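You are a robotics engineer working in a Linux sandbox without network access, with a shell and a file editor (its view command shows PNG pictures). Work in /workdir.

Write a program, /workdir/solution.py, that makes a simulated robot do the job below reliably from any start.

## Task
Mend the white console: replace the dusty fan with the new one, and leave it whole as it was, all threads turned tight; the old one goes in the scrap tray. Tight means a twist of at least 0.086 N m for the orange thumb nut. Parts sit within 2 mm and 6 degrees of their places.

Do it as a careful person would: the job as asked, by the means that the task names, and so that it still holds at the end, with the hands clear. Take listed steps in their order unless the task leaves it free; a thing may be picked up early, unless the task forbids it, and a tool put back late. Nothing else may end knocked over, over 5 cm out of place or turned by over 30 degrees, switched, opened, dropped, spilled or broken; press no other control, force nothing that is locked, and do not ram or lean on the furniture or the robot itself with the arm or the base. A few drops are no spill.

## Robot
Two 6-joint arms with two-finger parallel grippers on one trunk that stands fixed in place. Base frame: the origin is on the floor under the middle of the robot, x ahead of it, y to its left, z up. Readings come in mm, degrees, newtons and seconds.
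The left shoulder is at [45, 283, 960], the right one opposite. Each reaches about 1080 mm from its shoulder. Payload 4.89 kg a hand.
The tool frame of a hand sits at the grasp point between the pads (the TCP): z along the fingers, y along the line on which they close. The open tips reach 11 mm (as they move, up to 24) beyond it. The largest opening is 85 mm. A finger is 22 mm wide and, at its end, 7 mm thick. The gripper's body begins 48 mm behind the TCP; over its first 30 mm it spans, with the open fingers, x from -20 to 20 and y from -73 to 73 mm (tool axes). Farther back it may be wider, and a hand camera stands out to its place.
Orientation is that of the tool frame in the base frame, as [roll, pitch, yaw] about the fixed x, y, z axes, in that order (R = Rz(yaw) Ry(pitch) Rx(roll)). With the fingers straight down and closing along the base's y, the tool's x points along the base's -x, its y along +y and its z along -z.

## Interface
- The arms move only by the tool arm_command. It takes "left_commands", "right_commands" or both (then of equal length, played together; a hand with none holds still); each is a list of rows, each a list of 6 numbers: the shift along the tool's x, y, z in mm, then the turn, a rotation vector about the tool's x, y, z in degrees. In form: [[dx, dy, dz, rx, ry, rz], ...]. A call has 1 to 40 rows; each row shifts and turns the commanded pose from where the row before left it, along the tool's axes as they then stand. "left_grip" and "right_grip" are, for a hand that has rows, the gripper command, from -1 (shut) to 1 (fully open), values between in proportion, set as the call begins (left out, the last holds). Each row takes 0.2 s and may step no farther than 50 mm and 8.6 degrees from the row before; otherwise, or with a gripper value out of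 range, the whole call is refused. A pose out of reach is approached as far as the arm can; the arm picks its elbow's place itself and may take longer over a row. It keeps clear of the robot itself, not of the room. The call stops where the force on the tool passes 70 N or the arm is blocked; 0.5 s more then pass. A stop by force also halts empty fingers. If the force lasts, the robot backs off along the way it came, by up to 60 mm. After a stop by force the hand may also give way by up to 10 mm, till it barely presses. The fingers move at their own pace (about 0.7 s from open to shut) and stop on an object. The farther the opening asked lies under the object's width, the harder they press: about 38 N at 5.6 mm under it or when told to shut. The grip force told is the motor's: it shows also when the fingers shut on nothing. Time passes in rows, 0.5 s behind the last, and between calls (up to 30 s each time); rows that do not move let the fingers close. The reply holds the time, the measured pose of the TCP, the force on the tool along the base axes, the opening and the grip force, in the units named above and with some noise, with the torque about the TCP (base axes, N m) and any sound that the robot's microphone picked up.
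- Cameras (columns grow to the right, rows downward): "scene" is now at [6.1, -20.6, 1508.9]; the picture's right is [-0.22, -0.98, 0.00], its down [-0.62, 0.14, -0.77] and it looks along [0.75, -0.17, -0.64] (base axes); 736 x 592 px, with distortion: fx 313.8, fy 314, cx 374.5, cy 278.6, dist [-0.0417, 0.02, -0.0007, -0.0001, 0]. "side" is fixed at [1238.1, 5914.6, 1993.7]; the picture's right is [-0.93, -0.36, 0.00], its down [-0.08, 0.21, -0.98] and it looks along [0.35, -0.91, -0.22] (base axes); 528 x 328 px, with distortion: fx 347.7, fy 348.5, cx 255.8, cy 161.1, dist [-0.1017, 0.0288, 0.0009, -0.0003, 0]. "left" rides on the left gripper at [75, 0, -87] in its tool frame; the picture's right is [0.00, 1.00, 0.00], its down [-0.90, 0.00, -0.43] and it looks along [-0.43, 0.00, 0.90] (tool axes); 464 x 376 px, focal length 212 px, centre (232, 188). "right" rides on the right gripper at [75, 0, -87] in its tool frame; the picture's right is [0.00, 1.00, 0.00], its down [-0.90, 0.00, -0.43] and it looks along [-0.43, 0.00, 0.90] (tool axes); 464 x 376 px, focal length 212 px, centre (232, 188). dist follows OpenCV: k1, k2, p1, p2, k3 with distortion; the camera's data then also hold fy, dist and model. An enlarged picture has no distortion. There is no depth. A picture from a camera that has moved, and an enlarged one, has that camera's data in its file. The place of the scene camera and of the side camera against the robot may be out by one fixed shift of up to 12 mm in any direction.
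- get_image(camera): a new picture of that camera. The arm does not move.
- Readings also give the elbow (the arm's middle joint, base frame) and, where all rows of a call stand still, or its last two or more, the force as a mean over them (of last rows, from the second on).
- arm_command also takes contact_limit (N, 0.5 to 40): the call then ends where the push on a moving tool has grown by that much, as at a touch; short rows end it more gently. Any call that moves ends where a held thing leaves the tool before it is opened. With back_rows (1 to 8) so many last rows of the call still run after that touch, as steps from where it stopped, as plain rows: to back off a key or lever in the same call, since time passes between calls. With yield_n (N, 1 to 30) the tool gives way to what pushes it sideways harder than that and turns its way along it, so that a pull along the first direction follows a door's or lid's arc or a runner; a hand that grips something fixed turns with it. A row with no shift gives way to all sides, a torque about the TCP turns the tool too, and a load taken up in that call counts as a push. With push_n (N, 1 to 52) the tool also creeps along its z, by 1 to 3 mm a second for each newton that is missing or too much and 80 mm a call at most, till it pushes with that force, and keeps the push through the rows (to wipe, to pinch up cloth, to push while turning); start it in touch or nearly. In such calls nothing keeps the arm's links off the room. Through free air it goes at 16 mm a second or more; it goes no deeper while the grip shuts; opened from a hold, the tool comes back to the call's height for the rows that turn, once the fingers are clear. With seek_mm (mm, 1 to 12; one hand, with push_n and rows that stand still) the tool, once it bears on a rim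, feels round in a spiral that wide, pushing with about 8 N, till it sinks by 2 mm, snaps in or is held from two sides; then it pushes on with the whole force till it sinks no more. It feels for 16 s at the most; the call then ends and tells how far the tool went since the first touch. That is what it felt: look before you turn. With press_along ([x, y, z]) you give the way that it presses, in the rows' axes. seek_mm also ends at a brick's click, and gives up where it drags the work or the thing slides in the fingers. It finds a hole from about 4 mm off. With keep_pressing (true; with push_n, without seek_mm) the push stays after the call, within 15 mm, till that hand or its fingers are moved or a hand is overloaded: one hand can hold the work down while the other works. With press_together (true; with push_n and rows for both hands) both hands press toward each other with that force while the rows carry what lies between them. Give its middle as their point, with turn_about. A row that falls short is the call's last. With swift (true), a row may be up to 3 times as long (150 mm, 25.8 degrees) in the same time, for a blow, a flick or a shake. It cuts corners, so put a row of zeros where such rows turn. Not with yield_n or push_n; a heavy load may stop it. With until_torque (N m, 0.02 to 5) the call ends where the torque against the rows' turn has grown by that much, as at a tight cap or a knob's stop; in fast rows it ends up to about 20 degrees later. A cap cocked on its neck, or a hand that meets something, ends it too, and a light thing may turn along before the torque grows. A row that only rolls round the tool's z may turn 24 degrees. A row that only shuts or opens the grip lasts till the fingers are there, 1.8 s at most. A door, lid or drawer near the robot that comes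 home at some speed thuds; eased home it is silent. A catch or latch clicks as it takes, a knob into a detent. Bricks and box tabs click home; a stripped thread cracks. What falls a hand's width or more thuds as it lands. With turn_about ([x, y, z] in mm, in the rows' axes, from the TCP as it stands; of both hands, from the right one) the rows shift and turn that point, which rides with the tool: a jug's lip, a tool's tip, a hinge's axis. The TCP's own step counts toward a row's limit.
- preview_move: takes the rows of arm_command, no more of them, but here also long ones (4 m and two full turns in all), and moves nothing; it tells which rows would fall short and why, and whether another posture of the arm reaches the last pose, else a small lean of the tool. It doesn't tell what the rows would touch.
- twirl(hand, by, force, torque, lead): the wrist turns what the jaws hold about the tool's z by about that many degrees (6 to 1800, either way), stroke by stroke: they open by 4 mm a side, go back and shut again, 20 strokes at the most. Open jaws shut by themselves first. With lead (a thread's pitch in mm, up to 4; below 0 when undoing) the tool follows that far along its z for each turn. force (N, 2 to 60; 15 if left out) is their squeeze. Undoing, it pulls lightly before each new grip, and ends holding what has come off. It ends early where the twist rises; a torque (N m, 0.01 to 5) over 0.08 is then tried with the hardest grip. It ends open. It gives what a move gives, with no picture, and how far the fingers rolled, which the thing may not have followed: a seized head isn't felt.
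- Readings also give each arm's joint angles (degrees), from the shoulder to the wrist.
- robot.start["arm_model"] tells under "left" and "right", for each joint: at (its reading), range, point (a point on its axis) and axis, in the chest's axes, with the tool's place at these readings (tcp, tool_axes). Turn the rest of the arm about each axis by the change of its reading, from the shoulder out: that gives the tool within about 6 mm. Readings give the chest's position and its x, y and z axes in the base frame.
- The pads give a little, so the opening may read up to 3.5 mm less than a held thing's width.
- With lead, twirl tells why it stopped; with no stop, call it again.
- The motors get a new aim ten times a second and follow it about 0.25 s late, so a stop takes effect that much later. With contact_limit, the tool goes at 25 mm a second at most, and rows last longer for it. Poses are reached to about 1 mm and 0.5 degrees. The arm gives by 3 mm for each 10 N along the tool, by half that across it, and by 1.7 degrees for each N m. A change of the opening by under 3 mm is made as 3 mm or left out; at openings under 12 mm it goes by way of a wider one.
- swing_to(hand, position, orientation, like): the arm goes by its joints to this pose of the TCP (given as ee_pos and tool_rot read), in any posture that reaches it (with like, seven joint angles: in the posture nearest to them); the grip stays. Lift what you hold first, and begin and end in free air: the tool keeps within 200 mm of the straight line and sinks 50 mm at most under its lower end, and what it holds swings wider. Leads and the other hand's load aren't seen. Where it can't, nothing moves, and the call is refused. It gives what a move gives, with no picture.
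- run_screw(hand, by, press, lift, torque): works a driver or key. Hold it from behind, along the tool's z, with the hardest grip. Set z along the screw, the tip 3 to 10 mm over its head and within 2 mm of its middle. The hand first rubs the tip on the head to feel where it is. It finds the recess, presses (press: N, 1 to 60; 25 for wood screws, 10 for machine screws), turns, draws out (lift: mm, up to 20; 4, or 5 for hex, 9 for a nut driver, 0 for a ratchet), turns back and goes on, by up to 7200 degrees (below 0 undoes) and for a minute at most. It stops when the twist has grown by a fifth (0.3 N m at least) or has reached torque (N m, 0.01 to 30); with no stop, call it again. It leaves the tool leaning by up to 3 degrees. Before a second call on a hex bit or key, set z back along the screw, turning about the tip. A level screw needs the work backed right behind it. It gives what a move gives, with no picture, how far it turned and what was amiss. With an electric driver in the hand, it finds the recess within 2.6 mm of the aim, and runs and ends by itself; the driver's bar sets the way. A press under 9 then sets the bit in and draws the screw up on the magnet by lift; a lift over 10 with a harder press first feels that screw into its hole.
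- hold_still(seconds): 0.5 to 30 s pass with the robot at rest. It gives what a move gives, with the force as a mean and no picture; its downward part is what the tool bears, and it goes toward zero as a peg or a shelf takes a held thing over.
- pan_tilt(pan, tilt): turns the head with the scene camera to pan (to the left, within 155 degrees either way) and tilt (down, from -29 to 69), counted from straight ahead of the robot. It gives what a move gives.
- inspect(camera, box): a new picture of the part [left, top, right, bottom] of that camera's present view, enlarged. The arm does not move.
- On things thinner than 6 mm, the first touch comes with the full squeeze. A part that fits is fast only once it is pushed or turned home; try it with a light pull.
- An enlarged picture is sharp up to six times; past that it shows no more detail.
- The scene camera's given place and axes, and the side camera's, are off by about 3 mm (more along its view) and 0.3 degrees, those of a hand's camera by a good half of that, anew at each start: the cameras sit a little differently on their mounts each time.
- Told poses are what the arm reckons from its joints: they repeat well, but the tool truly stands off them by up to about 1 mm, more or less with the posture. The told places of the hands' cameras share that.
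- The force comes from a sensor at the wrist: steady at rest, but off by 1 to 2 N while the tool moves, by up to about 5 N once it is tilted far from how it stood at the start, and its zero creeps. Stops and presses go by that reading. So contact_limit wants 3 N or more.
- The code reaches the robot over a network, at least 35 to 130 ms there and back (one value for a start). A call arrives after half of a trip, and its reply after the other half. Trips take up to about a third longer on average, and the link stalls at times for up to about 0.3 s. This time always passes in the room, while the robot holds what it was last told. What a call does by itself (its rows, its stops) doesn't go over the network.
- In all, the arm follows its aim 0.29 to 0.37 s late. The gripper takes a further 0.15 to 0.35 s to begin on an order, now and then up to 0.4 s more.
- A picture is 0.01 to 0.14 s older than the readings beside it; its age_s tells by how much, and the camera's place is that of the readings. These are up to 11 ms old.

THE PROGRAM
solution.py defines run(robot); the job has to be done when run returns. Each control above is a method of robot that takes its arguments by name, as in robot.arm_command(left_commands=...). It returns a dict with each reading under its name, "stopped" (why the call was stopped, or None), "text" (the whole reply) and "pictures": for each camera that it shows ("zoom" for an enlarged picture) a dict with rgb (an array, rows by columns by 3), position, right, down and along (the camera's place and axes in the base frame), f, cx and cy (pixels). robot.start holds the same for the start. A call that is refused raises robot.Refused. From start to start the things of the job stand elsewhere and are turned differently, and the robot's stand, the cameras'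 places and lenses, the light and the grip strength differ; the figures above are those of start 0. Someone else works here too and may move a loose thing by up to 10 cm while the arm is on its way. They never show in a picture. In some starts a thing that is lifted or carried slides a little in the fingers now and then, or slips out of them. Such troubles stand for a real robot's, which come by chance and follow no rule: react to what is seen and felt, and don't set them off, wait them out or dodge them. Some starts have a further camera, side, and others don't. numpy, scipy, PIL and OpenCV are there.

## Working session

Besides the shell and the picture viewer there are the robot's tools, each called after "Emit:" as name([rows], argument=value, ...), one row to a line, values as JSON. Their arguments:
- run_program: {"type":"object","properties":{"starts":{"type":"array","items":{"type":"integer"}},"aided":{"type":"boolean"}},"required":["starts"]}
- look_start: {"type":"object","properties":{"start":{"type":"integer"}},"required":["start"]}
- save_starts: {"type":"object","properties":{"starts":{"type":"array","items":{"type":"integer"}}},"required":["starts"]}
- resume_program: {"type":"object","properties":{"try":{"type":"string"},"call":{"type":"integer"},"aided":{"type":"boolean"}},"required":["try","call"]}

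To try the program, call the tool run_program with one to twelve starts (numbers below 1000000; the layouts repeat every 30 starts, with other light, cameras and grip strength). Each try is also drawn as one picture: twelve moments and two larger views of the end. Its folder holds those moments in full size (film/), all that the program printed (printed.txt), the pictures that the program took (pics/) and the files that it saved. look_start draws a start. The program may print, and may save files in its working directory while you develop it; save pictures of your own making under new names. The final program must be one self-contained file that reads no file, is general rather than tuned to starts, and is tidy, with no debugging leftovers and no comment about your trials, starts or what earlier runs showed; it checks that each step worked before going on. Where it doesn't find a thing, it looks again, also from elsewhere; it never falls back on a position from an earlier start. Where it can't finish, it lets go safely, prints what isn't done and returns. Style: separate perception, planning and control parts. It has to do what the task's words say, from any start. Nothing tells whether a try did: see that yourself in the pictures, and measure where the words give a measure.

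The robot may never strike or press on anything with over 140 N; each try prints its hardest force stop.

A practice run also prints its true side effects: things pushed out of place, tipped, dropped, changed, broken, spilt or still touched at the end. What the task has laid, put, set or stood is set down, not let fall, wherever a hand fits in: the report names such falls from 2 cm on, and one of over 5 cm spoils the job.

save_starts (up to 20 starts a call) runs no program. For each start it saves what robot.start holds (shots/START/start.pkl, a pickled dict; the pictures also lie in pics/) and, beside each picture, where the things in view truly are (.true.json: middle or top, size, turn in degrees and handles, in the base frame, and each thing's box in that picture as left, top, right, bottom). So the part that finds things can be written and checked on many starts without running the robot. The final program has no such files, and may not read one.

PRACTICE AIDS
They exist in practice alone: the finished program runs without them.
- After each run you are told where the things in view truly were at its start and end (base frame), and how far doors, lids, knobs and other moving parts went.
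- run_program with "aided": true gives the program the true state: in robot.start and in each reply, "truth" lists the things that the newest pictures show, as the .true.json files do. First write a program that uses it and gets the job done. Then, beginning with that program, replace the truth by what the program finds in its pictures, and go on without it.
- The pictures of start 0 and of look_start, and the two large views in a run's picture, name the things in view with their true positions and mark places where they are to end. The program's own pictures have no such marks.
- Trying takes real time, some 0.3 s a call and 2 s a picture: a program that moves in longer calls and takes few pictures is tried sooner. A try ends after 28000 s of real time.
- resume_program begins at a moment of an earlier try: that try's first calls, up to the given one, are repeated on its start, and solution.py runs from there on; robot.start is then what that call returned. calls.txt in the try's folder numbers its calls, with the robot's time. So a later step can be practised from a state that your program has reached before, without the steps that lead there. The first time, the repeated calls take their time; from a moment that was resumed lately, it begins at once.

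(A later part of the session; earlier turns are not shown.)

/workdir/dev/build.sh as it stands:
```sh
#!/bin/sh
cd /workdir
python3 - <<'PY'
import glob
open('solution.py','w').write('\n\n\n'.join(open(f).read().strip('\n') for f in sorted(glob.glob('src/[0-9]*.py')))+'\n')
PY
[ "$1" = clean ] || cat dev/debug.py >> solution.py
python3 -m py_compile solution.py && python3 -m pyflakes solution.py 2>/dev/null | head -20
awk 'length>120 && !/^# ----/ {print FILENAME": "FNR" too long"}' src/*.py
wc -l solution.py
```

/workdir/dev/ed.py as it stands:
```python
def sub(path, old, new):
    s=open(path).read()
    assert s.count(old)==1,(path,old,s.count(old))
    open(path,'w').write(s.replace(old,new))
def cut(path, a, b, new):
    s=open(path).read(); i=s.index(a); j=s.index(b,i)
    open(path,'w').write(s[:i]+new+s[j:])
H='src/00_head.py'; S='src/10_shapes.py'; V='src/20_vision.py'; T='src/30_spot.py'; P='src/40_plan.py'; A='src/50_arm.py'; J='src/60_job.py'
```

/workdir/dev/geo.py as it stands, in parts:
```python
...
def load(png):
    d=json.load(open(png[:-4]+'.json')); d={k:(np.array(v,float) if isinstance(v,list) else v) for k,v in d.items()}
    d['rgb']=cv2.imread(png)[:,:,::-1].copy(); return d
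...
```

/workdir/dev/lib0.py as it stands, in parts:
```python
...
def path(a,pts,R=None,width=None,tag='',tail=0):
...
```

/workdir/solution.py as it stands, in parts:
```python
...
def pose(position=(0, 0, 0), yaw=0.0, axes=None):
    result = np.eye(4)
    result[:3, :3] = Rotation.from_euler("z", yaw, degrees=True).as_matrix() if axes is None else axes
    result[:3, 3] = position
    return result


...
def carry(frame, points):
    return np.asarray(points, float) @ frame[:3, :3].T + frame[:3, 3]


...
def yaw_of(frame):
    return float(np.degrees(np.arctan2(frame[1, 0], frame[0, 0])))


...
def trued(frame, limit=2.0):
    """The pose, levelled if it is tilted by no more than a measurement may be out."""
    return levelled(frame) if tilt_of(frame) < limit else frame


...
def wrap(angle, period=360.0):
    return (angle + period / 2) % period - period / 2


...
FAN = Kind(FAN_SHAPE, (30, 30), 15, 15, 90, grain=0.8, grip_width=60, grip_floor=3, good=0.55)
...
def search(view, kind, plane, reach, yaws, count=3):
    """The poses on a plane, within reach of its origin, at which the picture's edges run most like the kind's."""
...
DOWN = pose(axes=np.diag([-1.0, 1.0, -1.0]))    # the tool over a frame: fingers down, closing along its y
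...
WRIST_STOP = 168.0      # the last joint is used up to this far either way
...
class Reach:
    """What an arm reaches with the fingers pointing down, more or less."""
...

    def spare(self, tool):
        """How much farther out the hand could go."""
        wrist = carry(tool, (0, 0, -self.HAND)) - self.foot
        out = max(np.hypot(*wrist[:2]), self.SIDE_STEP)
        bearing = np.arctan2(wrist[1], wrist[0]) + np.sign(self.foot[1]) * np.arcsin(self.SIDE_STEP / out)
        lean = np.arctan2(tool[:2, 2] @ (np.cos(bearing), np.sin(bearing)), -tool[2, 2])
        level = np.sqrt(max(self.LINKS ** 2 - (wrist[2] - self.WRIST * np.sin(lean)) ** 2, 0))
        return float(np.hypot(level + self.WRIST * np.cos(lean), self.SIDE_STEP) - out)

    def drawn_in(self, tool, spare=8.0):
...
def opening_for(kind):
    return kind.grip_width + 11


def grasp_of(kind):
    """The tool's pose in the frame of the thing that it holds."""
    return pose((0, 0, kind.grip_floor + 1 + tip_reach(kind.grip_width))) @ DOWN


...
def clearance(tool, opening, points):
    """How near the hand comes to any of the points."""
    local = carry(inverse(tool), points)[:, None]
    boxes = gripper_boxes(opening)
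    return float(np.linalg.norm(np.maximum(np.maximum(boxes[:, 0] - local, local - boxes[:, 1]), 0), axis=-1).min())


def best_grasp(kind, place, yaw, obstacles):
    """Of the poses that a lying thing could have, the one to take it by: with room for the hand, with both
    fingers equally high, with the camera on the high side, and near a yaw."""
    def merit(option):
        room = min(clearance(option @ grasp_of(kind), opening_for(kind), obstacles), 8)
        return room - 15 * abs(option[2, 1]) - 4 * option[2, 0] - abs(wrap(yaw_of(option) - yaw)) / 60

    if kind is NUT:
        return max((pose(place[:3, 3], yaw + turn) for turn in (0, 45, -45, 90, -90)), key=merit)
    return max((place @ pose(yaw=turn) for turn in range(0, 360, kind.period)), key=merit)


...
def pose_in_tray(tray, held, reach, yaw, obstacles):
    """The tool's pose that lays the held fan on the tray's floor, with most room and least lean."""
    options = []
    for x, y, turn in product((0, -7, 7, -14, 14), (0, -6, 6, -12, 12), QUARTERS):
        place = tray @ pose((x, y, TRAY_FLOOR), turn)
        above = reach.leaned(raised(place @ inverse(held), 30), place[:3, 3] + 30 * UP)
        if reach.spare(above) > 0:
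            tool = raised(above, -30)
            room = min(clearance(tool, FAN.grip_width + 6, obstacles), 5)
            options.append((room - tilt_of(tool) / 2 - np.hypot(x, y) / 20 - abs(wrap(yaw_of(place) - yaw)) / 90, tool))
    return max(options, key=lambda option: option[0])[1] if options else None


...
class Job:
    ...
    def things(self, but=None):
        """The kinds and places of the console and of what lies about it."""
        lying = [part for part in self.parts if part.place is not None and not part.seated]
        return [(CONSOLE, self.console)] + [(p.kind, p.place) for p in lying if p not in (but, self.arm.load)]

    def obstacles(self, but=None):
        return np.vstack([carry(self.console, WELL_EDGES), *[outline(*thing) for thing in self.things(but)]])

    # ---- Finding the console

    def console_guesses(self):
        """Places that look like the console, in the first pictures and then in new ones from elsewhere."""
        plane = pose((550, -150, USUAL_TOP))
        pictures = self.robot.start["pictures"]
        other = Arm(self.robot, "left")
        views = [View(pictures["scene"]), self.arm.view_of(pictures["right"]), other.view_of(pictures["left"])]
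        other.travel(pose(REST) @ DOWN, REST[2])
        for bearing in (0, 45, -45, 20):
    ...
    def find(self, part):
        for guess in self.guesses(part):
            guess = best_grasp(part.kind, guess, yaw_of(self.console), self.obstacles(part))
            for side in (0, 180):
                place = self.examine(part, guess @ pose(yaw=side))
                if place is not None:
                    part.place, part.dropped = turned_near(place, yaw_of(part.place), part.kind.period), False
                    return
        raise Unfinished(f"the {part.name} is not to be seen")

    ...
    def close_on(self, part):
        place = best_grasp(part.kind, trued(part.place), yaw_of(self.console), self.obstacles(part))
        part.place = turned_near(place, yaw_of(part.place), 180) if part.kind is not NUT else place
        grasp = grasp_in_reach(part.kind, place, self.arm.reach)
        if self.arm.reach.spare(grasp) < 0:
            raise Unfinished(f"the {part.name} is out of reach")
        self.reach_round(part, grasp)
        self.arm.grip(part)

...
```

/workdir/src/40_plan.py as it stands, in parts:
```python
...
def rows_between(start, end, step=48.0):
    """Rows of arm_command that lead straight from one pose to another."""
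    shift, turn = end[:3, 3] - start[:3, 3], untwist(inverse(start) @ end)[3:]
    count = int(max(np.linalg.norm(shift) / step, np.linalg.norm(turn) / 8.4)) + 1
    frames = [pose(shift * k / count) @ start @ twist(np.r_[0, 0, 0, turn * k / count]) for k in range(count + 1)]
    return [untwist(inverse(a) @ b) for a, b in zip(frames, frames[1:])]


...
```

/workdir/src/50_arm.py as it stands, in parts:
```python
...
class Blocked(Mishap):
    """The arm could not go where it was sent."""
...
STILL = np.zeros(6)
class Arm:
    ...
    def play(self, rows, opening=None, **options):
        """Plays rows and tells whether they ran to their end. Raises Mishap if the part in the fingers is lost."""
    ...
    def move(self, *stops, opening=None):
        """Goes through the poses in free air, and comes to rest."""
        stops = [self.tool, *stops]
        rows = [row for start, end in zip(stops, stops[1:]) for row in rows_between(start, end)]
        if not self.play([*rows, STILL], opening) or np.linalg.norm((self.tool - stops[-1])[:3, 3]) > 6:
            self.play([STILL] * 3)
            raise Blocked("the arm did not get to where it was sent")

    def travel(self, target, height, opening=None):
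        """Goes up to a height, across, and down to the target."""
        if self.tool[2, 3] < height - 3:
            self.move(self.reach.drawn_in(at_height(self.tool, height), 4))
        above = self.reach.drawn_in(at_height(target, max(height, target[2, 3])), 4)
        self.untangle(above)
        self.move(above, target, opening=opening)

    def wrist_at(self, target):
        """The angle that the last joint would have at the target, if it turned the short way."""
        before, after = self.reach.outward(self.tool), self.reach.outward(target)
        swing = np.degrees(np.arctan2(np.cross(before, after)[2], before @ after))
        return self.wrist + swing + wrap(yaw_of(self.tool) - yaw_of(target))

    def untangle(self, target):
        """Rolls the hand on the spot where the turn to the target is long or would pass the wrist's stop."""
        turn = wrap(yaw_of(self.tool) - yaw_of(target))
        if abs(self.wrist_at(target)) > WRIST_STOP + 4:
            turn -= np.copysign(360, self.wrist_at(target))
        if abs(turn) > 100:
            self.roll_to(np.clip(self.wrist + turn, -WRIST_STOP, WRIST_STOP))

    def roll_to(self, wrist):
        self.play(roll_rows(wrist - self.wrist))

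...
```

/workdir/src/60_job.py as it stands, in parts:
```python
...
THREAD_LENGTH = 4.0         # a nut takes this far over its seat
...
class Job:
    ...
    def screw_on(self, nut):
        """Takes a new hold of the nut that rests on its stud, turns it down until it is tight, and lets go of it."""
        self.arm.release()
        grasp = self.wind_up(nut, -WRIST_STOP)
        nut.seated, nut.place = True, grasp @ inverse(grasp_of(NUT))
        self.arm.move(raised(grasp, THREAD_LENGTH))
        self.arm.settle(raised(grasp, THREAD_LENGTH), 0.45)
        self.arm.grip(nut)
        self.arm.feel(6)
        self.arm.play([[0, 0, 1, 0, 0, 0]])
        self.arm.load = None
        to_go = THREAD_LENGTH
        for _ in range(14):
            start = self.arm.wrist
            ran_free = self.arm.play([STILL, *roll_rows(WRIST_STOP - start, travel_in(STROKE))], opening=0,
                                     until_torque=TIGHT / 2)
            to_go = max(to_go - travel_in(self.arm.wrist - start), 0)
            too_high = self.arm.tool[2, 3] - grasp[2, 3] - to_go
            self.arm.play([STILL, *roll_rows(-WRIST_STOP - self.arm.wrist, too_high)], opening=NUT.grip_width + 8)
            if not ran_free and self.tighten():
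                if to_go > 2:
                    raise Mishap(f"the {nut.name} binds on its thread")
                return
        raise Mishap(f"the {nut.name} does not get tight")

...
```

```bash
cd /workdir && n=$(grep -n "^put_in hatch" runs/038_start35/log.txt | head -1 | cut -d: -f1); sed -n "$((n)),$((n+60))p" runs/038_start35/log.txt | cut -c1-260
```

```text
put_in hatch t691 #353
take hatch t691 #353
find hatch t691 #353
examine hatch t691 #353
  #354 t694  n10 {'t_grip': 1.0} [-365.84  -42.     50.63] y-0.02 t0.15 j116 F [0.1, 0.4, 1.1] Tz 0.0 w 85.1 0.0 
  #355 view 53 zoom
  #356 t695  n4 {'t_grip': 1.0} [-440.04  -43.28   50.31] y-0.02 t0.15 j124 F [0.2, 0.3, 1.0] Tz 0.0 w 85.1 0.0 
  #357 view 54 zoom
    fit v53 HATCH [-440.4   -43.06  -77.48] y0.00 t0.06 vs guess [ 0.21 -0.01  0.06  0.09 -0.04  0.  ] q [0.99, 0.99, 0.99, 0.99] seen 0.91 0.6s
    fit v54 HATCH [-440.49  -43.39  -77.38] y-0.01 t0.03 vs guess [ 0.12 -0.34  0.15  0.04 -0.03 -0.01] q [1.0, 1.0, 1.0, 1.0] seen 0.91 0.6s
close_on hatch t695 #357
  #358 t699  n3 {'t_grip': -0.41} [-440.14  -43.18   50.31] y-0.02 t0.15 j124 F [0.6, 0.4, 0.7] Tz 0.01 w 24.9 0.0 
  #359 t704  n21 {'_limit': 6} [-440.52  -42.63  -29.29] y-0.02 t0.15 j124 F [0.3, 0.6, 0.7] Tz 0.02 w 24.9 0.1 
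  #360 t706  n7 {'_limit': 6} [-440.74  -42.64  -46.39] y-0.02 t0.15 j124 F [0.4, 0.5, 1.0] Tz 0.02 w 24.9 0.1 
  #361 t707  n1 {'t_grip': -0.64} [-440.74  -42.64  -46.29] y-0.02 t0.15 j124 F [0.4, 0.5, 1.1] Tz 0.02 w 15.6 0.0 
  #362 t708  n1 {'t_grip': -1.0} [-440.74  -42.64  -46.19] y-0.02 t0.15 j124 F [0.5, 0.2, 1.2] Tz 0.01 w 14.1 37.3 
      TRUE fan hatch [-439.97  -41.95  -76.99] y-0.02 t0.07 tilt 0 {}
    held [ 0.28  0.    0.2   0.   -0.    0.  ]
  #363 t711  n7 {'_limit': 40.0} [-440.22  -43.23  -30.19] y-0.02 t0.15 j124 F [0.3, 0.6, 0.0] Tz -0.01 w 14.1 37.5 
      TRUE fan hatch [-439.95  -42.95  -60.99] y-0.02 t0.07 tilt 0 {}
  #364 t712  n3 {} [-440.54  -42.78   50.81] y-0.02 t0.15 j124 F [0.4, 0.6, 0.2] Tz 0.0 w 14.1 37.9 
      TRUE fan hatch [-439.87  -41.9    20.01] y-0.02 t0.07 tilt 0 {}
lower_over_seat hatch t712 #364
  #365 t715  n12 {} [-0.73 -1.3  50.05] y-0.02 t0.09 j59 F [0.2, 0.3, 0.1] Tz 0.0 w 14.1 37.7 
      TRUE fan hatch [ 0.14 -1.02 19.54] y-0.02 t0.07 tilt 0 {}
  #366 view 55
measure_held  t715 #366
    fit v55 HATCH [-0.29 -1.36 18.81] y0.01 t0.15 vs guess [-0.07  0.18  0.24 -0.02 -0.02 -0.02] q [0.94, 0.94, 0.94, 0.93] seen 0.57 0.4s
    held [ 0.21  0.18  0.44 -0.02 -0.01 -0.02]
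    fit v55 CONSOLE [-0.04 -0.11  0.02] y0.01 t0.03 vs guess [-0.04 -0.11  0.02 -0.    0.03  0.01] q [1.0, 0.95, 0.95, 0.87] seen 0.48 0.1s
  #367 t717  n2 {} [-0.02 -0.11 38.63] y-0.02 t0.08 j59 F [0.8, -0.1, 0.4] Tz 0.02 w 14.1 38.0 
      TRUE fan hatch [1.16 0.08 7.53] y-0.02 t0.04 tilt 0 {}
  #368 t719  n8 {'_limit': 4.0} [ 0.07  0.19 26.53] y-0.02 t0.04 j59 F [0.8, 0.8, 2.0] Tz 0.02 w 14.1 38.0 stopped in row 7 touch
      TRUE fan hatch [ 1.15  0.07 -4.47] y-0.02 t0.04 tilt 0 {}
  #369 t720  n6 {'_limit': 25} [-0.23  0.19 25.23] y-0.02 t0.04 j59 F [-2.2, 1.4, 1.7] Tz -0.02 w 14.1 37.5 stopped in row 6 touch heard: snap
  #370 t722  n1 {'t_grip': -0.48} [-0.23  0.19 25.23] y-0.02 t0.04 j60 F [0.4, -0.1, 0.7] Tz 0.02 w 22.0 0.1 
  #371 t723  n2 {} [-0.12  0.1  50.33] y-0.02 t0.04 j59 F [0.0, 0.3, 0.2] Tz 0.0 w 22.0 0.1 
  #372 t725  n3 {'t_grip': 1.0} [-0.02  0.1  50.33] y-0.02 t0.04 j59 F [0.2, 0.4, 0.7] Tz 0.0 w 85.1 0.0 
  #373 view 56
    fit v56 CONSOLE [0.18 0.26 0.  ] y0.01 t0.02 vs guess [ 0.18  0.26  0.   -0.01 -0.02  0.01] q [1.0, 0.89, 0.87, 0.81] seen 0.96 0.1s
    fit v56 HATCH [ 0.11  0.01 -5.99] y-0.00 t0.08 vs guess [ 0.11  0.01  0.01  0.04  0.07 -0.  ] q [1.0, 0.26, 0.24] seen 0.91 0.1s
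STEP 14 call 373
check  t725 #373
find scrap tray t725 #373
examine scrap tray t725 #373
  #374 t727  n6 {'t_grip': 1.0} [-139.43   95.11   49.  ] y0.07 t0.05 j83 F [0.3, -0.1, 0.8] Tz 0.0 w 85.1 0.1 
  #375 view 57 zoom
  #376 t729  n4 {'t_grip': 1.0} [-215.03   94.95   50.46] y-0.03 t0.05 j93 F [0.5, 0.5, 1.0] Tz 0.0 w 85.1 0.1 
  #377 view 58 zoom
    fit v57 TRAY [-215.24   95.01  -68.73] y0.01 t0.07 vs guess [ 0.08  0.07  9.14  0.07  0.01 -0.  ] q [1.0, 1.0, 1.0, 1.0] seen 0.77 0.4s
    fit v58 TRAY [-216.4    94.67  -68.29] y-0.09 t1.43 vs guess [-1.08 -0.27  9.58 -0.51 -1.37 -0.11] q [0.82, 0.82, 0.82, 0.82] seen 1.00 0.4s
find dusty fan t729 #377
examine dusty fan t729 #377
  #378 t733  n11 {} [-215.53   95.05   50.36] y-99.53 t0.08 j-168 F [0.6, 0.0, 0.5] Tz 0.01 w 85.1 0.0 
  #379 t734  n4 {'t_grip': 1.0} [-217.36   29.35   50.59] y-91.23 t0.36 j-175 F [0.6, 0.0, 0.6] Tz 0.01 w 85.1 0.0  right hand out of reach, approached as far as the arm can: row 2 (row 2: joint 6 at its end (1 is at the shoulder); short by 9.0 mm and 2.0 degr
  #380 t736  n3 {} [-217.26   29.45   50.59] y-91.23 t0.36 j-175 F [0.3, 0.0, 0.8] Tz 0.01 w 85.1 0.0 
examine dusty fan t736 #380
  #381 t738  n8 {} [-217.16   29.45   50.69] y90.37 t0.26 j3 F [0.3, 0.2, 0.9] Tz 0.02 w 85.1 0.1 
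  #382 t740  n5 {'t_grip': 1.0} [-217.39  170.25   49.73] y90.47 t0.15 j2 F [0.0, 0.0, 0.5] Tz 0.01 w 85.1 0.1 
  #383 view 59 zoom
  #384 t741  n4 {'t_grip': 1.0} [-217.43   94.75   49.96] y89.97 t0.15 j3 F [0.3, -0.1, 0.6] Tz 0.02 w 85.1 0.1 
```

```bash
cd /workdir && python3 - <<'EOF'
exec(open('dev/ed.py').read())
sub(A, '''        """Goes through the poses in free air, and comes to rest."""
        stops = [self.tool, *stops]
        rows = [row for start, end in zip(stops, stops[1:]) for row in rows_between(start, end)]
        if not self.play([*rows, STILL], opening) or np.linalg.norm((self.tool - stops[-1])[:3, 3]) > 6:
            self.play([STILL] * 3)
            raise Blocked("the arm did not get to where it was sent")
''', '''        """Goes through the poses in free air, and comes to rest.

        Rows count from the commanded pose, which a push leaves ahead of the true one: that takes a second go.
        """
        for way in (stops, stops[-1:]):
            rows = [row for start, end in zip([self.tool, *way], way) for row in rows_between(start, end)]
            if not self.play([*rows, STILL], opening):
                break
            if np.linalg.norm((self.tool - stops[-1])[:3, 3]) < 6:
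                return
        self.play([STILL] * 3)
        raise Blocked("the arm did not get to where it was sent")
''')
sub(J, '''        to_go = THREAD_LENGTH
        for _ in range(14):''', '''        to_go = THREAD_LENGTH
        for _ in range(20):''')
EOF
dev/build.sh; grep -n "out of reach" runs/038_*/log.txt | cut -c1-330
```

```text
1662 solution.py
runs/038_start35/log.txt:724:  #379 t734  n4 {'t_grip': 1.0} [-217.36   29.35   50.59] y-91.23 t0.36 j-175 F [0.6, 0.0, 0.6] Tz 0.01 w 85.1 0.0  right hand out of reach, approached as far as the arm can: row 2 (row 2: joint 6 at its end (1 is at the shoulder); short by 9.0 mm and 2.0 degrees)
runs/038_start47/log.txt:317:  #161 t348  n5 {'t_grip': 1.0} [-217.81   64.6    50.14] y-102.16 t0.24 j-176 F [1.1, 0.4, -0.1] Tz 0.0 w 84.8 0.1  right hand out of reach, approached as far as the arm can: row 2 (row 2: joint 6 at its end (1 is at the shoulder); short by 20.0 mm and 6.0 degrees)
runs/038_start47/log.txt:847:  #439 t897  n5 {'t_grip': 1.0} [-215.88   65.26   50.28] y-102.47 t0.13 j-175 F [1.1, 0.1, 0.2] Tz -0.01 w 85.2 0.0  right hand out of reach, approached as far as the arm can: row 2 (row 2: joint 6 at its end (1 is at the shoulder); short by 21.0 mm and 6.0 degrees)
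runs/038_start48/log.txt:313:  #164 t353  n4 {'t_grip': 1.0} [-218.25   58.43   50.78] y-97.78 t0.13 j-176 F [-1.2, 0.2, -0.6] Tz 0.03 w 84.8 0.1  right hand out of reach, approached as far as the arm can: row 2 (row 2: joint 6 at its end (1 is at the shoulder); short by 37.0 mm and 8.0 degrees)
runs/038_start48/log.txt:876:  #465 t913  n4 {'t_grip': 1.0} [-217.37   58.92   50.17] y-98.02 t0.02 j-176 F [0.4, -0.2, -0.3] Tz 0.01 w 85.2 0.2  right hand out of reach, approached as far as the arm can: row 2 (row 2: joint 6 at its end (1 is at the shoulder); short by 37.0 mm and 8.0 degrees)
runs/038_start57/log.txt:308:  #161 t329  n5 {'t_grip': 1.0} [-217.47   65.97   50.31] y-102.52 t0.33 j-175 F [0.3, 0.1, -0.5] Tz -0.03 w 85.1 0.2  right hand out of reach, approached as far as the arm can: row 2 (row 2: joint 6 at its end (1 is at the shoulder); short by 20.0 mm and 6.0 degrees)
runs/038_start57/log.txt:770:  #413 t801  n5 {'t_grip': 1.0} [-216.54   64.6    50.42] y-102.39 t0.33 j-175 F [-0.2, -0.1, -0.1] Tz -0.01 w 85.1 0.1  right hand out of reach, approached as far as the arm can: row 2 (row 2: joint 6 at its end (1 is at the shoulder); short by 20.0 mm and 6.0 degrees)
```

```bash
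cd /workdir && python3 - <<'EOF'
exec(open('dev/ed.py').read())
sub(P, '''    def spare(self, tool):
        """How much farther out the hand could go."""
        wrist = carry(tool, (0, 0, -self.HAND)) - self.foot
        out = max(np.hypot(*wrist[:2]), self.SIDE_STEP)
        bearing = np.arctan2(wrist[1], wrist[0]) + np.sign(self.foot[1]) * np.arcsin(self.SIDE_STEP / out)
        lean = np.arctan2(tool[:2, 2] @ (np.cos(bearing), np.sin(bearing)), -tool[2, 2])
        level = np.sqrt(max(self.LINKS ** 2 - (wrist[2] - self.WRIST * np.sin(lean)) ** 2, 0))
        return float(np.hypot(level + self.WRIST * np.cos(lean), self.SIDE_STEP) - out)
''', '''    def bearing(self, tool):
        """The angle of the first joint."""
        x, y, _ = carry(tool, (0, 0, -self.HAND)) - self.foot
        side_step = np.sign(self.foot[1]) * min(self.SIDE_STEP / np.hypot(x, y), 1)
        return float(np.degrees(np.arctan2(y, x) + np.arcsin(side_step)))

    def roll(self, tool):
        """The angle of the last joint."""
        return wrap(self.bearing(tool) - yaw_of(tool @ DOWN))

    def strain(self, tool):
        """A cost that keeps the last joint away from its stops."""
        return max(abs(self.roll(tool)) - (WRIST_STOP - 20), 0)

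    def spare(self, tool):
        """How much farther out the hand could go."""
        wrist = carry(tool, (0, 0, -self.HAND)) - self.foot
        lean = np.arctan2(tool[:3, 2] @ pose(yaw=self.bearing(tool))[:3, 0], -tool[2, 2])
        level = np.sqrt(max(self.LINKS ** 2 - (wrist[2] - self.WRIST * np.sin(lean)) ** 2, 0))
        return float(np.hypot(level + self.WRIST * np.cos(lean), self.SIDE_STEP) - np.hypot(*wrist[:2]))
''')
sub(P, '''def best_grasp(kind, place, yaw, obstacles):
    """Of the poses that a lying thing could have, the one to take it by: with room for the hand, with both
    fingers equally high, with the camera on the high side, and near a yaw."""
    def merit(option):
        room = min(clearance(option @ grasp_of(kind), opening_for(kind), obstacles), 8)
        return room - 15 * abs(option[2, 1]) - 4 * option[2, 0] - abs(wrap(yaw_of(option) - yaw)) / 60
''', '''def best_grasp(kind, place, reach, yaw, obstacles):
    """Of the poses that a lying thing could have, the one to take it by: with room for the hand and its wrist,
    with both fingers equally high, with the camera on the high side, and near a yaw."""
    def merit(option):
        tool = option @ grasp_of(kind)
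        room = min(clearance(tool, opening_for(kind), obstacles), 8) - reach.strain(tool)
        return room - 15 * abs(option[2, 1]) - 4 * option[2, 0] - abs(wrap(yaw_of(option) - yaw)) / 60
''')
sub(P, '''            room = min(clearance(tool, FAN.grip_width + 6, obstacles), 5)
''', '''            room = min(clearance(tool, FAN.grip_width + 6, obstacles), 5) - reach.strain(tool)
''')
cut(A, '''    def wrist_at(self, target):''', '''    def roll_to(self, wrist):''', '''    def untangle(self, target):
        """Rolls the hand on the spot where the turn to the target is long, or must go the long way round."""
        turn = self.reach.roll(target) - self.wrist - (self.reach.bearing(target) - self.reach.bearing(self.tool))
        if abs(turn) > 100:
            self.roll_to(np.clip(self.wrist + turn, -WRIST_STOP, WRIST_STOP))

''')
sub(J, "guess = best_grasp(part.kind, guess, yaw_of(self.console), self.obstacles(part))", "guess = self.best_grasp(part, guess)")
sub(J, "place = best_grasp(part.kind, trued(part.place), yaw_of(self.console), self.obstacles(part))", "place = self.best_grasp(part, trued(part.place))")
sub(J, '''    # ---- Finding the console
''', '''    def best_grasp(self, part, place):
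        return best_grasp(part.kind, place, self.arm.reach, yaw_of(self.console), self.obstacles(part))

    # ---- Finding the console
''')
EOF
dev/build.sh; grep -n "def roll_to" -B8 -A3 src/50_arm.py; cat dev/ed.py
python3 - <<'EOF'
# check roll() against logged joint angles
import re,sys,pickle,numpy as np,glob
sys.path.insert(0,'/workdir')
src=open('/workdir/solution.py').read().split('# ---- development only')[0]
exec(src)
for run in ['038_start35','038_start47','038_start33']:
    s=pickle.load(open(f'/workdir/runs/{run}/state02.pkl','rb'))
    r=Reach(s['start'],'right'); C=s['console']; errs=[]
    for l in open(f'/workdir/runs/{run}/log.txt'):
        m=re.search(r'#(\d+) t.*?\[\s*(\S+)\s+(\S+)\s+(\S+?)\s*\] y(\S+) t(\S+) j(\S+)',l)
        if m and int(m[1])>s['call'] and float(m[6])<1:
            T=C@pose([float(m[i]) for i in (2,3,4)],float(m[5]))@DOWN
            errs.append(wrap(r.roll(T)-float(m[7])))
    print(run,len(errs),np.min(errs),np.max(errs))
EOF
```

```text
1670 solution.py
77-        self.move(above, target, opening=opening)
78-
79-    def untangle(self, target):
80-        """Rolls the hand on the spot where the turn to the target is long, or must go the long way round."""
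81-        turn = self.reach.roll(target) - self.wrist - (self.reach.bearing(target) - self.reach.bearing(self.tool))
82-        if abs(turn) > 100:
83-            self.roll_to(np.clip(self.wrist + turn, -WRIST_STOP, WRIST_STOP))
84-
85:    def roll_to(self, wrist):
86-        self.play(roll_rows(wrist - self.wrist))
87-
88-    def settle(self, target, tolerance):
def sub(path, old, new):
    s=open(path).read()
    assert s.count(old)==1,(path,old,s.count(old))
    open(path,'w').write(s.replace(old,new))
def cut(path, a, b, new):
    s=open(path).read(); i=s.index(a); j=s.index(b,i)
    open(path,'w').write(s[:i]+new+s[j:])
H='src/00_head.py'; S='src/10_shapes.py'; V='src/20_vision.py'; T='src/30_spot.py'; P='src/40_plan.py'; A='src/50_arm.py'; J='src/60_job.py'
038_start35 313 -0.8126684769207486 0.8050175665355539
038_start47 354 -0.6998831415969278 0.5162492933013141
038_start33 297 -0.9137089193031329 0.5671210437113814
```

Emit:
run_program(starts=[30,36,39,40,41,43,44,45,49,50,51,52], aided=true)

```text
start 30: the program ran to its end; ended at 830 s after 407 calls; force stops 0; side effects: none; picture: runs/039_start30/film.png
truly, at the start (base frame, mm): new fan middle [489.0, -18.0, 757.0], turned -169.0 degrees; fan hatch middle [711.0, -110.0, 821.0], turned -45.0 degrees; scrap top [626.0, 110.0, 754.0], turned -45.0 degrees; yellow small plug middle [534.0, 252.0, 749.0], turned 135.0 degrees; scrap tray middle [626.0, 110.0, 762.0], turned -45.0 degrees; yellow lead middle [633.0, 352.0, 747.0]; blue flat plug middle [512.0, 285.0, 749.0], turned 135.0 degrees; blue lead middle [614.0, 386.0, 747.0]; purple small plug middle [478.0, 304.0, 749.0], turned 135.0 degrees; purple lead middle [578.0, 404.0, 747.0]; lead mat middle [582.0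, 408.0, 742.0], turned -45.0 degrees; red flat plug middle [457.0, 337.0, 749.0], turned 135.0 degrees; red lead middle [559.0, 438.0, 747.0]; green small plug middle [423.0, 357.0, 749.0], turned 135.0 degrees; yellow flat plug middle [735.0, 454.0, 749.0], turned -45.0 degrees; green lead middle [523.0, 457.0, 747.0]
truly, at the end (base frame, mm): new fan middle [711.0, -110.0, 783.0], turned -135.0 degrees; fan hatch middle [711.0, -110.0, 821.0], turned -45.0 degrees; dusty fan middle [624.0, 110.0, 761.0], turned -45.0 degrees; scrap top [626.0, 110.0, 754.0], turned -45.0 degrees; white console middle [711.0, -110.0, 784.0], turned -45.0 degrees; console work board middle [732.0, -88.0, 749.0], turned -45.0 degrees; scrap tray middle [626.0, 110.0, 762.0], turned -45.0 degrees; console leaflet middle [942.0, 198.0, 873.0], turned -48.0 degrees
Setback: the hatch slipped out of the fingers.
Setback: the arm did not get to where it was sent.
Setback: the hatch slipped out of the fingers.
time 829.6 calls 407 views 68

start 36: the program ran to its end; ended at 797 s after 410 calls; force stops 0; side effects: none; picture: runs/039_start36/film.png
truly, at the start (base frame, mm): new fan middle [506.0, 42.0, 757.0], turned 168.0 degrees; fan hatch middle [711.0, -39.0, 821.0], turned -45.0 degrees; scrap top [626.0, 180.0, 754.0], turned -45.0 degrees; yellow lead middle [633.0, 423.0, 747.0]; blue lead middle [614.0, 457.0, 747.0]; white console middle [711.0, -39.0, 784.0], turned -45.0 degrees; yellow small plug middle [534.0, 323.0, 749.0], turned 135.0 degrees; blue flat plug middle [512.0, 355.0, 749.0], turned 135.0 degrees; purple lead middle [578.0, 474.0, 747.0]; lead mat middle [582.0, 479.0, 742.0], turned -45.0 degrees; console leaflet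 middle [900.0, 237.0, 873.0], turned -51.0 degrees; scrap tray middle [626.0, 180.0, 762.0], turned -45.0 degrees; yellow flat plug middle [735.0, 524.0, 749.0], turned -45.0 degrees; purple small plug middle [478.0, 375.0, 749.0], turned 135.0 degrees; red lead middle [559.0, 509.0, 747.0]; blue small plug middle [714.0, 557.0, 749.0], turned -45.0 degrees
truly, at the end (base frame, mm): new fan middle [711.0, -39.0, 783.0], turned 135.0 degrees; fan hatch middle [711.0, -39.0, 821.0], turned -45.0 degrees; dusty fan middle [625.0, 181.0, 761.0], turned 45.0 degrees; scrap top [626.0, 180.0, 754.0], turned -45.0 degrees; white console middle [711.0, -39.0, 784.0], turned -45.0 degrees; console work board middle [732.0, -18.0, 749.0], turned -45.0 degrees; scrap tray middle [626.0, 180.0, 762.0], turned -45.0 degrees; console leaflet middle [900.0, 237.0, 873.0], turned -51.0 degrees; green lead middle [523.0, 528.0, 747.0]
Setback: the dust filter does not go into its place.
Setback: the dust filter slipped out of the fingers.
time 796.9 calls 410 views 66

start 39: the program ran to its end; ended at 791 s after 388 calls; force stops 0; side effects: none; picture: runs/039_start39/film.png
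truly, at the start (base frame, mm): new fan middle [514.0, 4.0, 757.0], turned 22.0 degrees; fan hatch middle [746.0, -74.0, 821.0], turned -45.0 degrees; scrap top [661.0, 145.0, 754.0], turned -45.0 degrees; yellow small plug middle [569.0, 288.0, 749.0], turned 135.0 degrees; blue flat plug middle [548.0, 320.0, 749.0], turned 135.0 degrees; yellow lead middle [669.0, 387.0, 747.0]; purple small plug middle [513.0, 339.0, 749.0], turned 135.0 degrees; blue lead middle [649.0, 421.0, 747.0]; scrap tray middle [661.0, 145.0, 762.0], turned -45.0 degrees; purple lead middle [613.0, 439.0, 747.0]; red flat plug middle [493.0, 372.0, 749.0], turned 135.0 degrees; lead mat middle [617.0, 443.0, 742.0], turned -45.0 degrees; red lead middle [594.0, 474.0, 747.0]; green small plug middle [459.0, 392.0, 749.0], turned 135.0 degrees; white console middle [746.0, -74.0, 784.0], turned -45.0 degrees; green lead middle [559.0, 492.0, 747.0]
truly, at the end (base frame, mm): new fan middle [746.0, -74.0, 783.0], turned 45.0 degrees; fan hatch middle [746.0, -74.0, 821.0], turned -45.0 degrees; dusty fan middle [660.0, 146.0, 761.0], turned -45.0 degrees; scrap top [661.0, 145.0, 754.0], turned -45.0 degrees; white console middle [746.0, -74.0, 784.0], turned -45.0 degrees; console work board middle [767.0, -53.0, 749.0], turned -45.0 degrees; scrap tray middle [661.0, 145.0, 762.0], turned -45.0 degrees; console leaflet middle [1022.0, 161.0, 873.0], turned -59.0 degrees
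time 791.0 calls 388 views 61

start 40: the program ran to its end; ended at 769 s after 395 calls; force stops 0; side effects: none; picture: runs/039_start40/film.png
truly, at the start (base frame, mm): new fan middle [509.0, 61.0, 757.0], turned 16.0 degrees; fan hatch middle [746.0, -4.0, 821.0], turned -45.0 degrees; scrap top [661.0, 216.0, 754.0], turned -45.0 degrees; scrap tray middle [661.0, 216.0, 762.0], turned -45.0 degrees; yellow small plug middle [569.0, 358.0, 749.0], turned 135.0 degrees; blue flat plug middle [548.0, 391.0, 749.0], turned 135.0 degrees; purple small plug middle [513.0, 410.0, 749.0], turned 135.0 degrees; red flat plug middle [493.0, 443.0, 749.0], turned 135.0 degrees; white console middle [746.0, -4.0, 784.0], turned -45.0 degrees; yellow lead middle [669.0, 458.0, 747.0]; blue lead middle [649.0, 492.0, 747.0]; green small plug middle [459.0, 463.0, 749.0], turned 135.0 degrees; console work board middle [767.0, 18.0, 749.0], turned -45.0 degrees; purple lead middle [613.0, 510.0, 747.0]; lead mat middle [617.0, 514.0, 742.0], turned -45.0 degrees; red lead middle [594.0, 544.0, 747.0]
truly, at the end (base frame, mm): new fan middle [747.0, -3.0, 783.0], turned 45.0 degrees; fan hatch middle [746.0, -3.0, 821.0], turned -45.0 degrees; dusty fan middle [660.0, 217.0, 761.0], turned -45.0 degrees; scrap top [661.0, 216.0, 754.0], turned -45.0 degrees; white console middle [746.0, -3.0, 784.0], turned -45.0 degrees; console work board middle [767.0, 18.0, 749.0], turned -45.0 degrees; scrap tray middle [661.0, 216.0, 762.0], turned -45.0 degrees; console leaflet middle [977.0, 276.0, 873.0], turned -54.0 degrees; green lead middle [559.0, 563.0, 747.0]; green small plug middle [459.0, 463.0, 749.0], turned 135.0 degrees
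time 769.4 calls 395 views 61

start 41: the program ran to its end; ended at 787 s after 387 calls; force stops 0; side effects: none; picture: runs/039_start41/film.png
truly, at the start (base frame, mm): new fan middle [550.0, 141.0, 757.0], turned -13.0 degrees; fan hatch middle [746.0, 67.0, 821.0], turned -45.0 degrees; scrap top [661.0, 286.0, 754.0], turned -45.0 degrees; scrap tray middle [661.0, 286.0, 762.0], turned -45.0 degrees; yellow small plug middle [569.0, 429.0, 749.0], turned 135.0 degrees; blue flat plug middle [548.0, 461.0, 749.0], turned 135.0 degrees; purple small plug middle [513.0, 481.0, 749.0], turned 135.0 degrees; red flat plug middle [493.0, 514.0, 749.0], turned 135.0 degrees; white console middle [746.0, 67.0, 784.0], turned -45.0 degrees; yellow lead middle [669.0, 529.0, 747.0]; green small plug middle [459.0, 534.0, 749.0], turned 135.0 degrees; console work board middle [767.0, 88.0, 749.0], turned -45.0 degrees; blue lead middle [649.0, 563.0, 747.0]; purple lead middle [613.0, 580.0, 747.0]; lead mat middle [617.0, 585.0, 742.0], turned -45.0 degrees; console leaflet middle [925.0, 408.0, 873.0], turned -36.0 degrees
truly, at the end (base frame, mm): new fan middle [747.0, 67.0, 783.0], turned -45.0 degrees; fan hatch middle [746.0, 67.0, 821.0], turned -45.0 degrees; dusty fan middle [651.0, 279.0, 761.0], turned 45.0 degrees; scrap top [661.0, 286.0, 754.0], turned -45.0 degrees; white console middle [746.0, 67.0, 784.0], turned -45.0 degrees; console work board middle [767.0, 88.0, 749.0], turned -45.0 degrees; scrap tray middle [661.0, 286.0, 762.0], turned -45.0 degrees; green small plug middle [459.0, 534.0, 749.0], turned 135.0 degrees; console leaflet middle [925.0, 408.0, 873.0], turned -36.0 degrees; red flat plug middle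 [493.0, 514.0, 749.0], turned 135.0 degrees; green lead middle [559.0, 634.0, 747.0]; purple small plug middle [513.0, 481.0, 749.0], turned 135.0 degrees; red lead middle [594.0, 615.0, 747.0]
time 787.0 calls 387 views 61

start 43: the program ran to its end; ended at 798 s after 401 calls; force stops 0; side effects: none; picture: runs/039_start43/film.png
truly, at the start (base frame, mm): new fan middle [520.0, 134.0, 757.0], turned 48.0 degrees; fan hatch middle [746.0, -4.0, 821.0], turned -45.0 degrees; scrap top [661.0, 216.0, 754.0], turned -45.0 degrees; yellow lead middle [669.0, 458.0, 747.0]; yellow small plug middle [569.0, 358.0, 749.0], turned 135.0 degrees; blue flat plug middle [548.0, 391.0, 749.0], turned 135.0 degrees; blue lead middle [649.0, 492.0, 747.0]; purple lead middle [613.0, 510.0, 747.0]; purple small plug middle [513.0, 410.0, 749.0], turned 135.0 degrees; lead mat middle [617.0, 514.0, 742.0], turned -45.0 degrees; red flat plug middle [493.0, 443.0, 749.0], turned 135.0 degrees; red lead middle [594.0, 544.0, 747.0]; scrap tray middle [661.0, 216.0, 762.0], turned -45.0 degrees; green lead middle [559.0, 563.0, 747.0]; white console middle [746.0, -4.0, 784.0], turned -45.0 degrees; green small plug middle [459.0, 463.0, 749.0], turned 135.0 degrees
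truly, at the end (base frame, mm): new fan middle [747.0, -3.0, 783.0], turned 45.0 degrees; fan hatch middle [746.0, -4.0, 821.0], turned -45.0 degrees; dusty fan middle [661.0, 217.0, 761.0], turned 45.0 degrees; scrap top [661.0, 216.0, 754.0], turned -45.0 degrees; white console middle [746.0, -4.0, 784.0], turned -45.0 degrees; console work board middle [767.0, 18.0, 749.0], turned -45.0 degrees; scrap tray middle [661.0, 216.0, 762.0], turned -45.0 degrees; console leaflet middle [1046.0, 167.0, 873.0], turned -38.0 degrees; green lead middle [559.0, 563.0, 747.0]; green small plug middle [459.0, 463.0, 749.0], turned 135.0 degrees
Setback: the fingers did not get hold of the guard.
time 797.6 calls 401 views 68

start 44: the program ran to its end; ended at 848 s after 443 calls; force stops 0; side effects: none; picture: runs/039_start44/film.png
truly, at the start (base frame, mm): new fan middle [511.0, -3.0, 757.0], turned -22.0 degrees; fan hatch middle [711.0, -110.0, 821.0], turned -45.0 degrees; scrap top [626.0, 110.0, 754.0], turned -45.0 degrees; scrap tray middle [626.0, 110.0, 762.0], turned -45.0 degrees; yellow small plug middle [534.0, 252.0, 749.0], turned 135.0 degrees; blue flat plug middle [512.0, 285.0, 749.0], turned 135.0 degrees; yellow lead middle [633.0, 352.0, 747.0]; blue lead middle [614.0, 386.0, 747.0]; white console middle [711.0, -110.0, 784.0], turned -45.0 degrees; purple small plug middle [478.0, 304.0, 749.0], turned 135.0 degrees; purple lead middle [578.0, 404.0, 747.0]; lead mat middle [582.0, 408.0, 742.0], turned -45.0 degrees; red flat plug middle [457.0, 337.0, 749.0], turned 135.0 degrees; red lead middle [559.0, 438.0, 747.0]; console leaflet middle [934.0, 138.0, 873.0], turned -55.0 degrees; green small plug middle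 [423.0, 357.0, 749.0], turned 135.0 degrees
truly, at the end (base frame, mm): new fan middle [712.0, -110.0, 783.0], turned -45.0 degrees; fan hatch middle [711.0, -110.0, 821.0], turned -45.0 degrees; dusty fan middle [626.0, 112.0, 761.0], turned -45.0 degrees; scrap top [626.0, 110.0, 754.0], turned -45.0 degrees; white console middle [711.0, -110.0, 784.0], turned -45.0 degrees; console work board middle [732.0, -88.0, 749.0], turned -45.0 degrees; scrap tray middle [626.0, 110.0, 762.0], turned -45.0 degrees; console leaflet middle [934.0, 138.0, 873.0], turned -55.0 degrees
Setback: the new fan slipped out of the fingers.
time 847.7 calls 443 views 66

start 45: the program ran to its end; ended at 803 s after 410 calls; force stops 0; side effects: none; picture: runs/039_start45/film.png
truly, at the start (base frame, mm): new fan middle [500.0, -43.0, 757.0], turned 127.0 degrees; fan hatch middle [746.0, -145.0, 821.0], turned -45.0 degrees; scrap top [661.0, 74.0, 754.0], turned -45.0 degrees; scrap tray middle [661.0, 74.0, 762.0], turned -45.0 degrees; yellow small plug middle [569.0, 217.0, 749.0], turned 135.0 degrees; blue flat plug middle [548.0, 249.0, 749.0], turned 135.0 degrees; white console middle [746.0, -145.0, 784.0], turned -45.0 degrees; purple small plug middle [513.0, 269.0, 749.0], turned 135.0 degrees; red flat plug middle [493.0, 302.0, 749.0], turned 135.0 degrees; green small plug middle [459.0, 322.0, 749.0], turned 135.0 degrees; yellow lead middle [669.0, 317.0, 747.0]; console work board middle [767.0, -124.0, 749.0], turned -45.0 degrees; blue lead middle [649.0, 351.0, 747.0]; purple lead middle [613.0, 368.0, 747.0]; lead mat middle [617.0, 373.0, 742.0], turned -45.0 degrees; red lead middle [594.0, 403.0, 747.0]
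truly, at the end (base frame, mm): new fan middle [746.0, -144.0, 783.0], turned 135.0 degrees; fan hatch middle [746.0, -145.0, 821.0], turned -45.0 degrees; dusty fan middle [660.0, 75.0, 761.0], turned 45.0 degrees; scrap top [661.0, 74.0, 754.0], turned -45.0 degrees; white console middle [746.0, -145.0, 784.0], turned -45.0 degrees; console work board middle [767.0, -124.0, 749.0], turned -45.0 degrees; scrap tray middle [661.0, 74.0, 762.0], turned -45.0 degrees; console leaflet middle [1030.0, 83.0, 873.0], turned -61.0 degrees
Setback: the fingers did not get hold of the second nut.
time 802.9 calls 410 views 68

start 49: the program ran to its end; ended at 814 s after 414 calls; force stops 0; side effects: none; picture: runs/039_start49/film.png
truly, at the start (base frame, mm): new fan middle [516.0, 8.0, 757.0], turned -119.0 degrees; fan hatch middle [711.0, -110.0, 821.0], turned -45.0 degrees; scrap top [626.0, 110.0, 754.0], turned -45.0 degrees; yellow lead middle [633.0, 352.0, 747.0]; blue lead middle [614.0, 386.0, 747.0]; yellow small plug middle [534.0, 252.0, 749.0], turned 135.0 degrees; purple lead middle [578.0, 404.0, 747.0]; blue flat plug middle [512.0, 285.0, 749.0], turned 135.0 degrees; lead mat middle [582.0, 408.0, 742.0], turned -45.0 degrees; yellow flat plug middle [735.0, 454.0, 749.0], turned -45.0 degrees; scrap tray middle [626.0, 110.0, 762.0], turned -45.0 degrees; red lead middle [559.0, 438.0, 747.0]; purple small plug middle [478.0, 304.0, 749.0], turned 135.0 degrees; blue small plug middle [714.0, 486.0, 749.0], turned -45.0 degrees; purple flat plug middle [679.0, 505.0, 749.0], turned -45.0 degrees; red flat plug middle [457.0, 337.0, 749.0], turned 135.0 degrees
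truly, at the end (base frame, mm): new fan middle [711.0, -109.0, 783.0], turned -135.0 degrees; fan hatch middle [711.0, -110.0, 821.0], turned -45.0 degrees; dusty fan middle [625.0, 110.0, 761.0], turned -45.0 degrees; scrap top [626.0, 110.0, 754.0], turned -45.0 degrees; white console middle [711.0, -110.0, 784.0], turned -45.0 degrees; console work board middle [732.0, -88.0, 749.0], turned -45.0 degrees; scrap tray middle [626.0, 110.0, 762.0], turned -45.0 degrees; console leaflet middle [941.0, 165.0, 873.0], turned -29.0 degrees
Setback: the dust filter slipped out of the fingers.
time 813.8 calls 414 views 64

start 50: the program ran to its end; ended at 741 s after 376 calls; force stops 0; side effects: none; picture: runs/039_start50/film.png
truly, at the start (base frame, mm): new fan middle [549.0, 124.0, 757.0], turned 124.0 degrees; fan hatch middle [746.0, -4.0, 821.0], turned -45.0 degrees; scrap top [661.0, 216.0, 754.0], turned -45.0 degrees; yellow small plug middle [569.0, 358.0, 749.0], turned 135.0 degrees; yellow lead middle [669.0, 458.0, 747.0]; blue flat plug middle [548.0, 391.0, 749.0], turned 135.0 degrees; blue lead middle [649.0, 492.0, 747.0]; purple lead middle [613.0, 510.0, 747.0]; purple small plug middle [513.0, 410.0, 749.0], turned 135.0 degrees; lead mat middle [617.0, 514.0, 742.0], turned -45.0 degrees; scrap tray middle [661.0, 216.0, 762.0], turned -45.0 degrees; red flat plug middle [493.0, 443.0, 749.0], turned 135.0 degrees; red lead middle [594.0, 544.0, 747.0]; green lead middle [559.0, 563.0, 747.0]; green small plug middle [459.0, 463.0, 749.0], turned 135.0 degrees; yellow flat plug middle [770.0, 560.0, 749.0], turned -45.0 degrees
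truly, at the end (base frame, mm): new fan middle [746.0, -4.0, 783.0], turned 135.0 degrees; fan hatch middle [746.0, -4.0, 821.0], turned -45.0 degrees; dusty fan middle [659.0, 217.0, 761.0], turned -45.0 degrees; scrap top [661.0, 216.0, 754.0], turned -45.0 degrees; white console middle [746.0, -4.0, 784.0], turned -45.0 degrees; console work board middle [767.0, 18.0, 749.0], turned -45.0 degrees; scrap tray middle [661.0, 216.0, 762.0], turned -45.0 degrees; console leaflet middle [1004.0, 292.0, 873.0], turned -66.0 degrees; green lead middle [559.0, 563.0, 747.0]; green small plug middle [459.0, 463.0, 749.0], turned 135.0 degrees
time 741.2 calls 376 views 61

start 51: the program ran to its end; ended at 857 s after 418 calls; force stops 0; side effects: none; picture: runs/039_start51/film.png
truly, at the start (base frame, mm): new fan middle [319.0, -246.0, 757.0], turned -38.0 degrees; fan hatch middle [425.0, -480.0, 821.0], turned -90.0 degrees; scrap top [520.0, -265.0, 754.0], turned -90.0 degrees; white console middle [425.0, -480.0, 784.0], turned -90.0 degrees; console work board middle [455.0, -480.0, 749.0], turned -90.0 degrees; purple small plug middle [553.0, -23.0, 749.0], turned 90.0 degrees; blue flat plug middle [564.0, -61.0, 749.0], turned 90.0 degrees; red flat plug middle [561.0, 15.0, 749.0], turned 90.0 degrees; yellow small plug middle [556.0, -99.0, 749.0], turned 90.0 degrees; green small plug middle [552.0, 53.0, 749.0], turned 90.0 degrees; purple lead middle [694.0, -23.0, 747.0]; lead mat middle [700.0, -23.0, 742.0], turned -90.0 degrees; blue lead middle [707.0, -61.0, 747.0]; red lead middle [705.0, 15.0, 747.0]; yellow lead middle [697.0, -99.0, 747.0]; green lead middle [693.0, 53.0, 747.0]
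truly, at the end (base frame, mm): new fan middle [424.0, -480.0, 783.0], turned -1.0 degrees; fan hatch middle [424.0, -480.0, 821.0], turned -90.0 degrees; dusty fan middle [520.0, -264.0, 761.0], turned -90.0 degrees; scrap top [520.0, -265.0, 754.0], turned -90.0 degrees; white console middle [424.0, -480.0, 784.0], turned -90.0 degrees; console work board middle [455.0, -480.0, 749.0], turned -90.0 degrees; scrap tray middle [520.0, -265.0, 762.0], turned -90.0 degrees; console leaflet middle [793.0, -419.0, 873.0], turned -105.0 degrees
time 857.1 calls 418 views 61

start 52: the program ran to its end; ended at 806 s after 415 calls; force stops 0; side effects: none; picture: runs/039_start52/film.png
truly, at the start (base frame, mm): new fan middle [324.0, -269.0, 757.0], turned -3.0 degrees; fan hatch middle [425.0, -530.0, 821.0], turned -90.0 degrees; scrap top [447.0, -289.0, 754.0], turned 131.0 degrees; white console middle [425.0, -530.0, 784.0], turned -90.0 degrees; console work board middle [455.0, -530.0, 749.0], turned -90.0 degrees; purple small plug middle [553.0, -73.0, 749.0], turned 90.0 degrees; red flat plug middle [562.0, -35.0, 749.0], turned 90.0 degrees; green small plug middle [552.0, 3.0, 749.0], turned 90.0 degrees; blue flat plug middle [564.0, -111.0, 749.0], turned 90.0 degrees; yellow small plug middle [556.0, -149.0, 749.0], turned 90.0 degrees; scrap tray middle [447.0, -289.0, 762.0], turned 131.0 degrees
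truly, at the end (base frame, mm): new fan middle [424.0, -529.0, 783.0], turned -90.0 degrees; fan hatch middle [425.0, -529.0, 821.0], turned -90.0 degrees; dusty fan middle [446.0, -287.0, 761.0], turned -138.0 degrees; scrap top [447.0, -289.0, 754.0], turned 131.0 degrees; white console middle [425.0, -529.0, 784.0], turned -90.0 degrees; console work board middle [455.0, -530.0, 749.0], turned -90.0 degrees; scrap tray middle [447.0, -289.0, 762.0], turned 131.0 degrees; console leaflet middle [815.0, -458.0, 873.0], turned -90.0 degrees
Setback: the guard slipped out of the fingers.
Setback: the guard slipped out of the fingers.
time 806.3 calls 415 views 68
```

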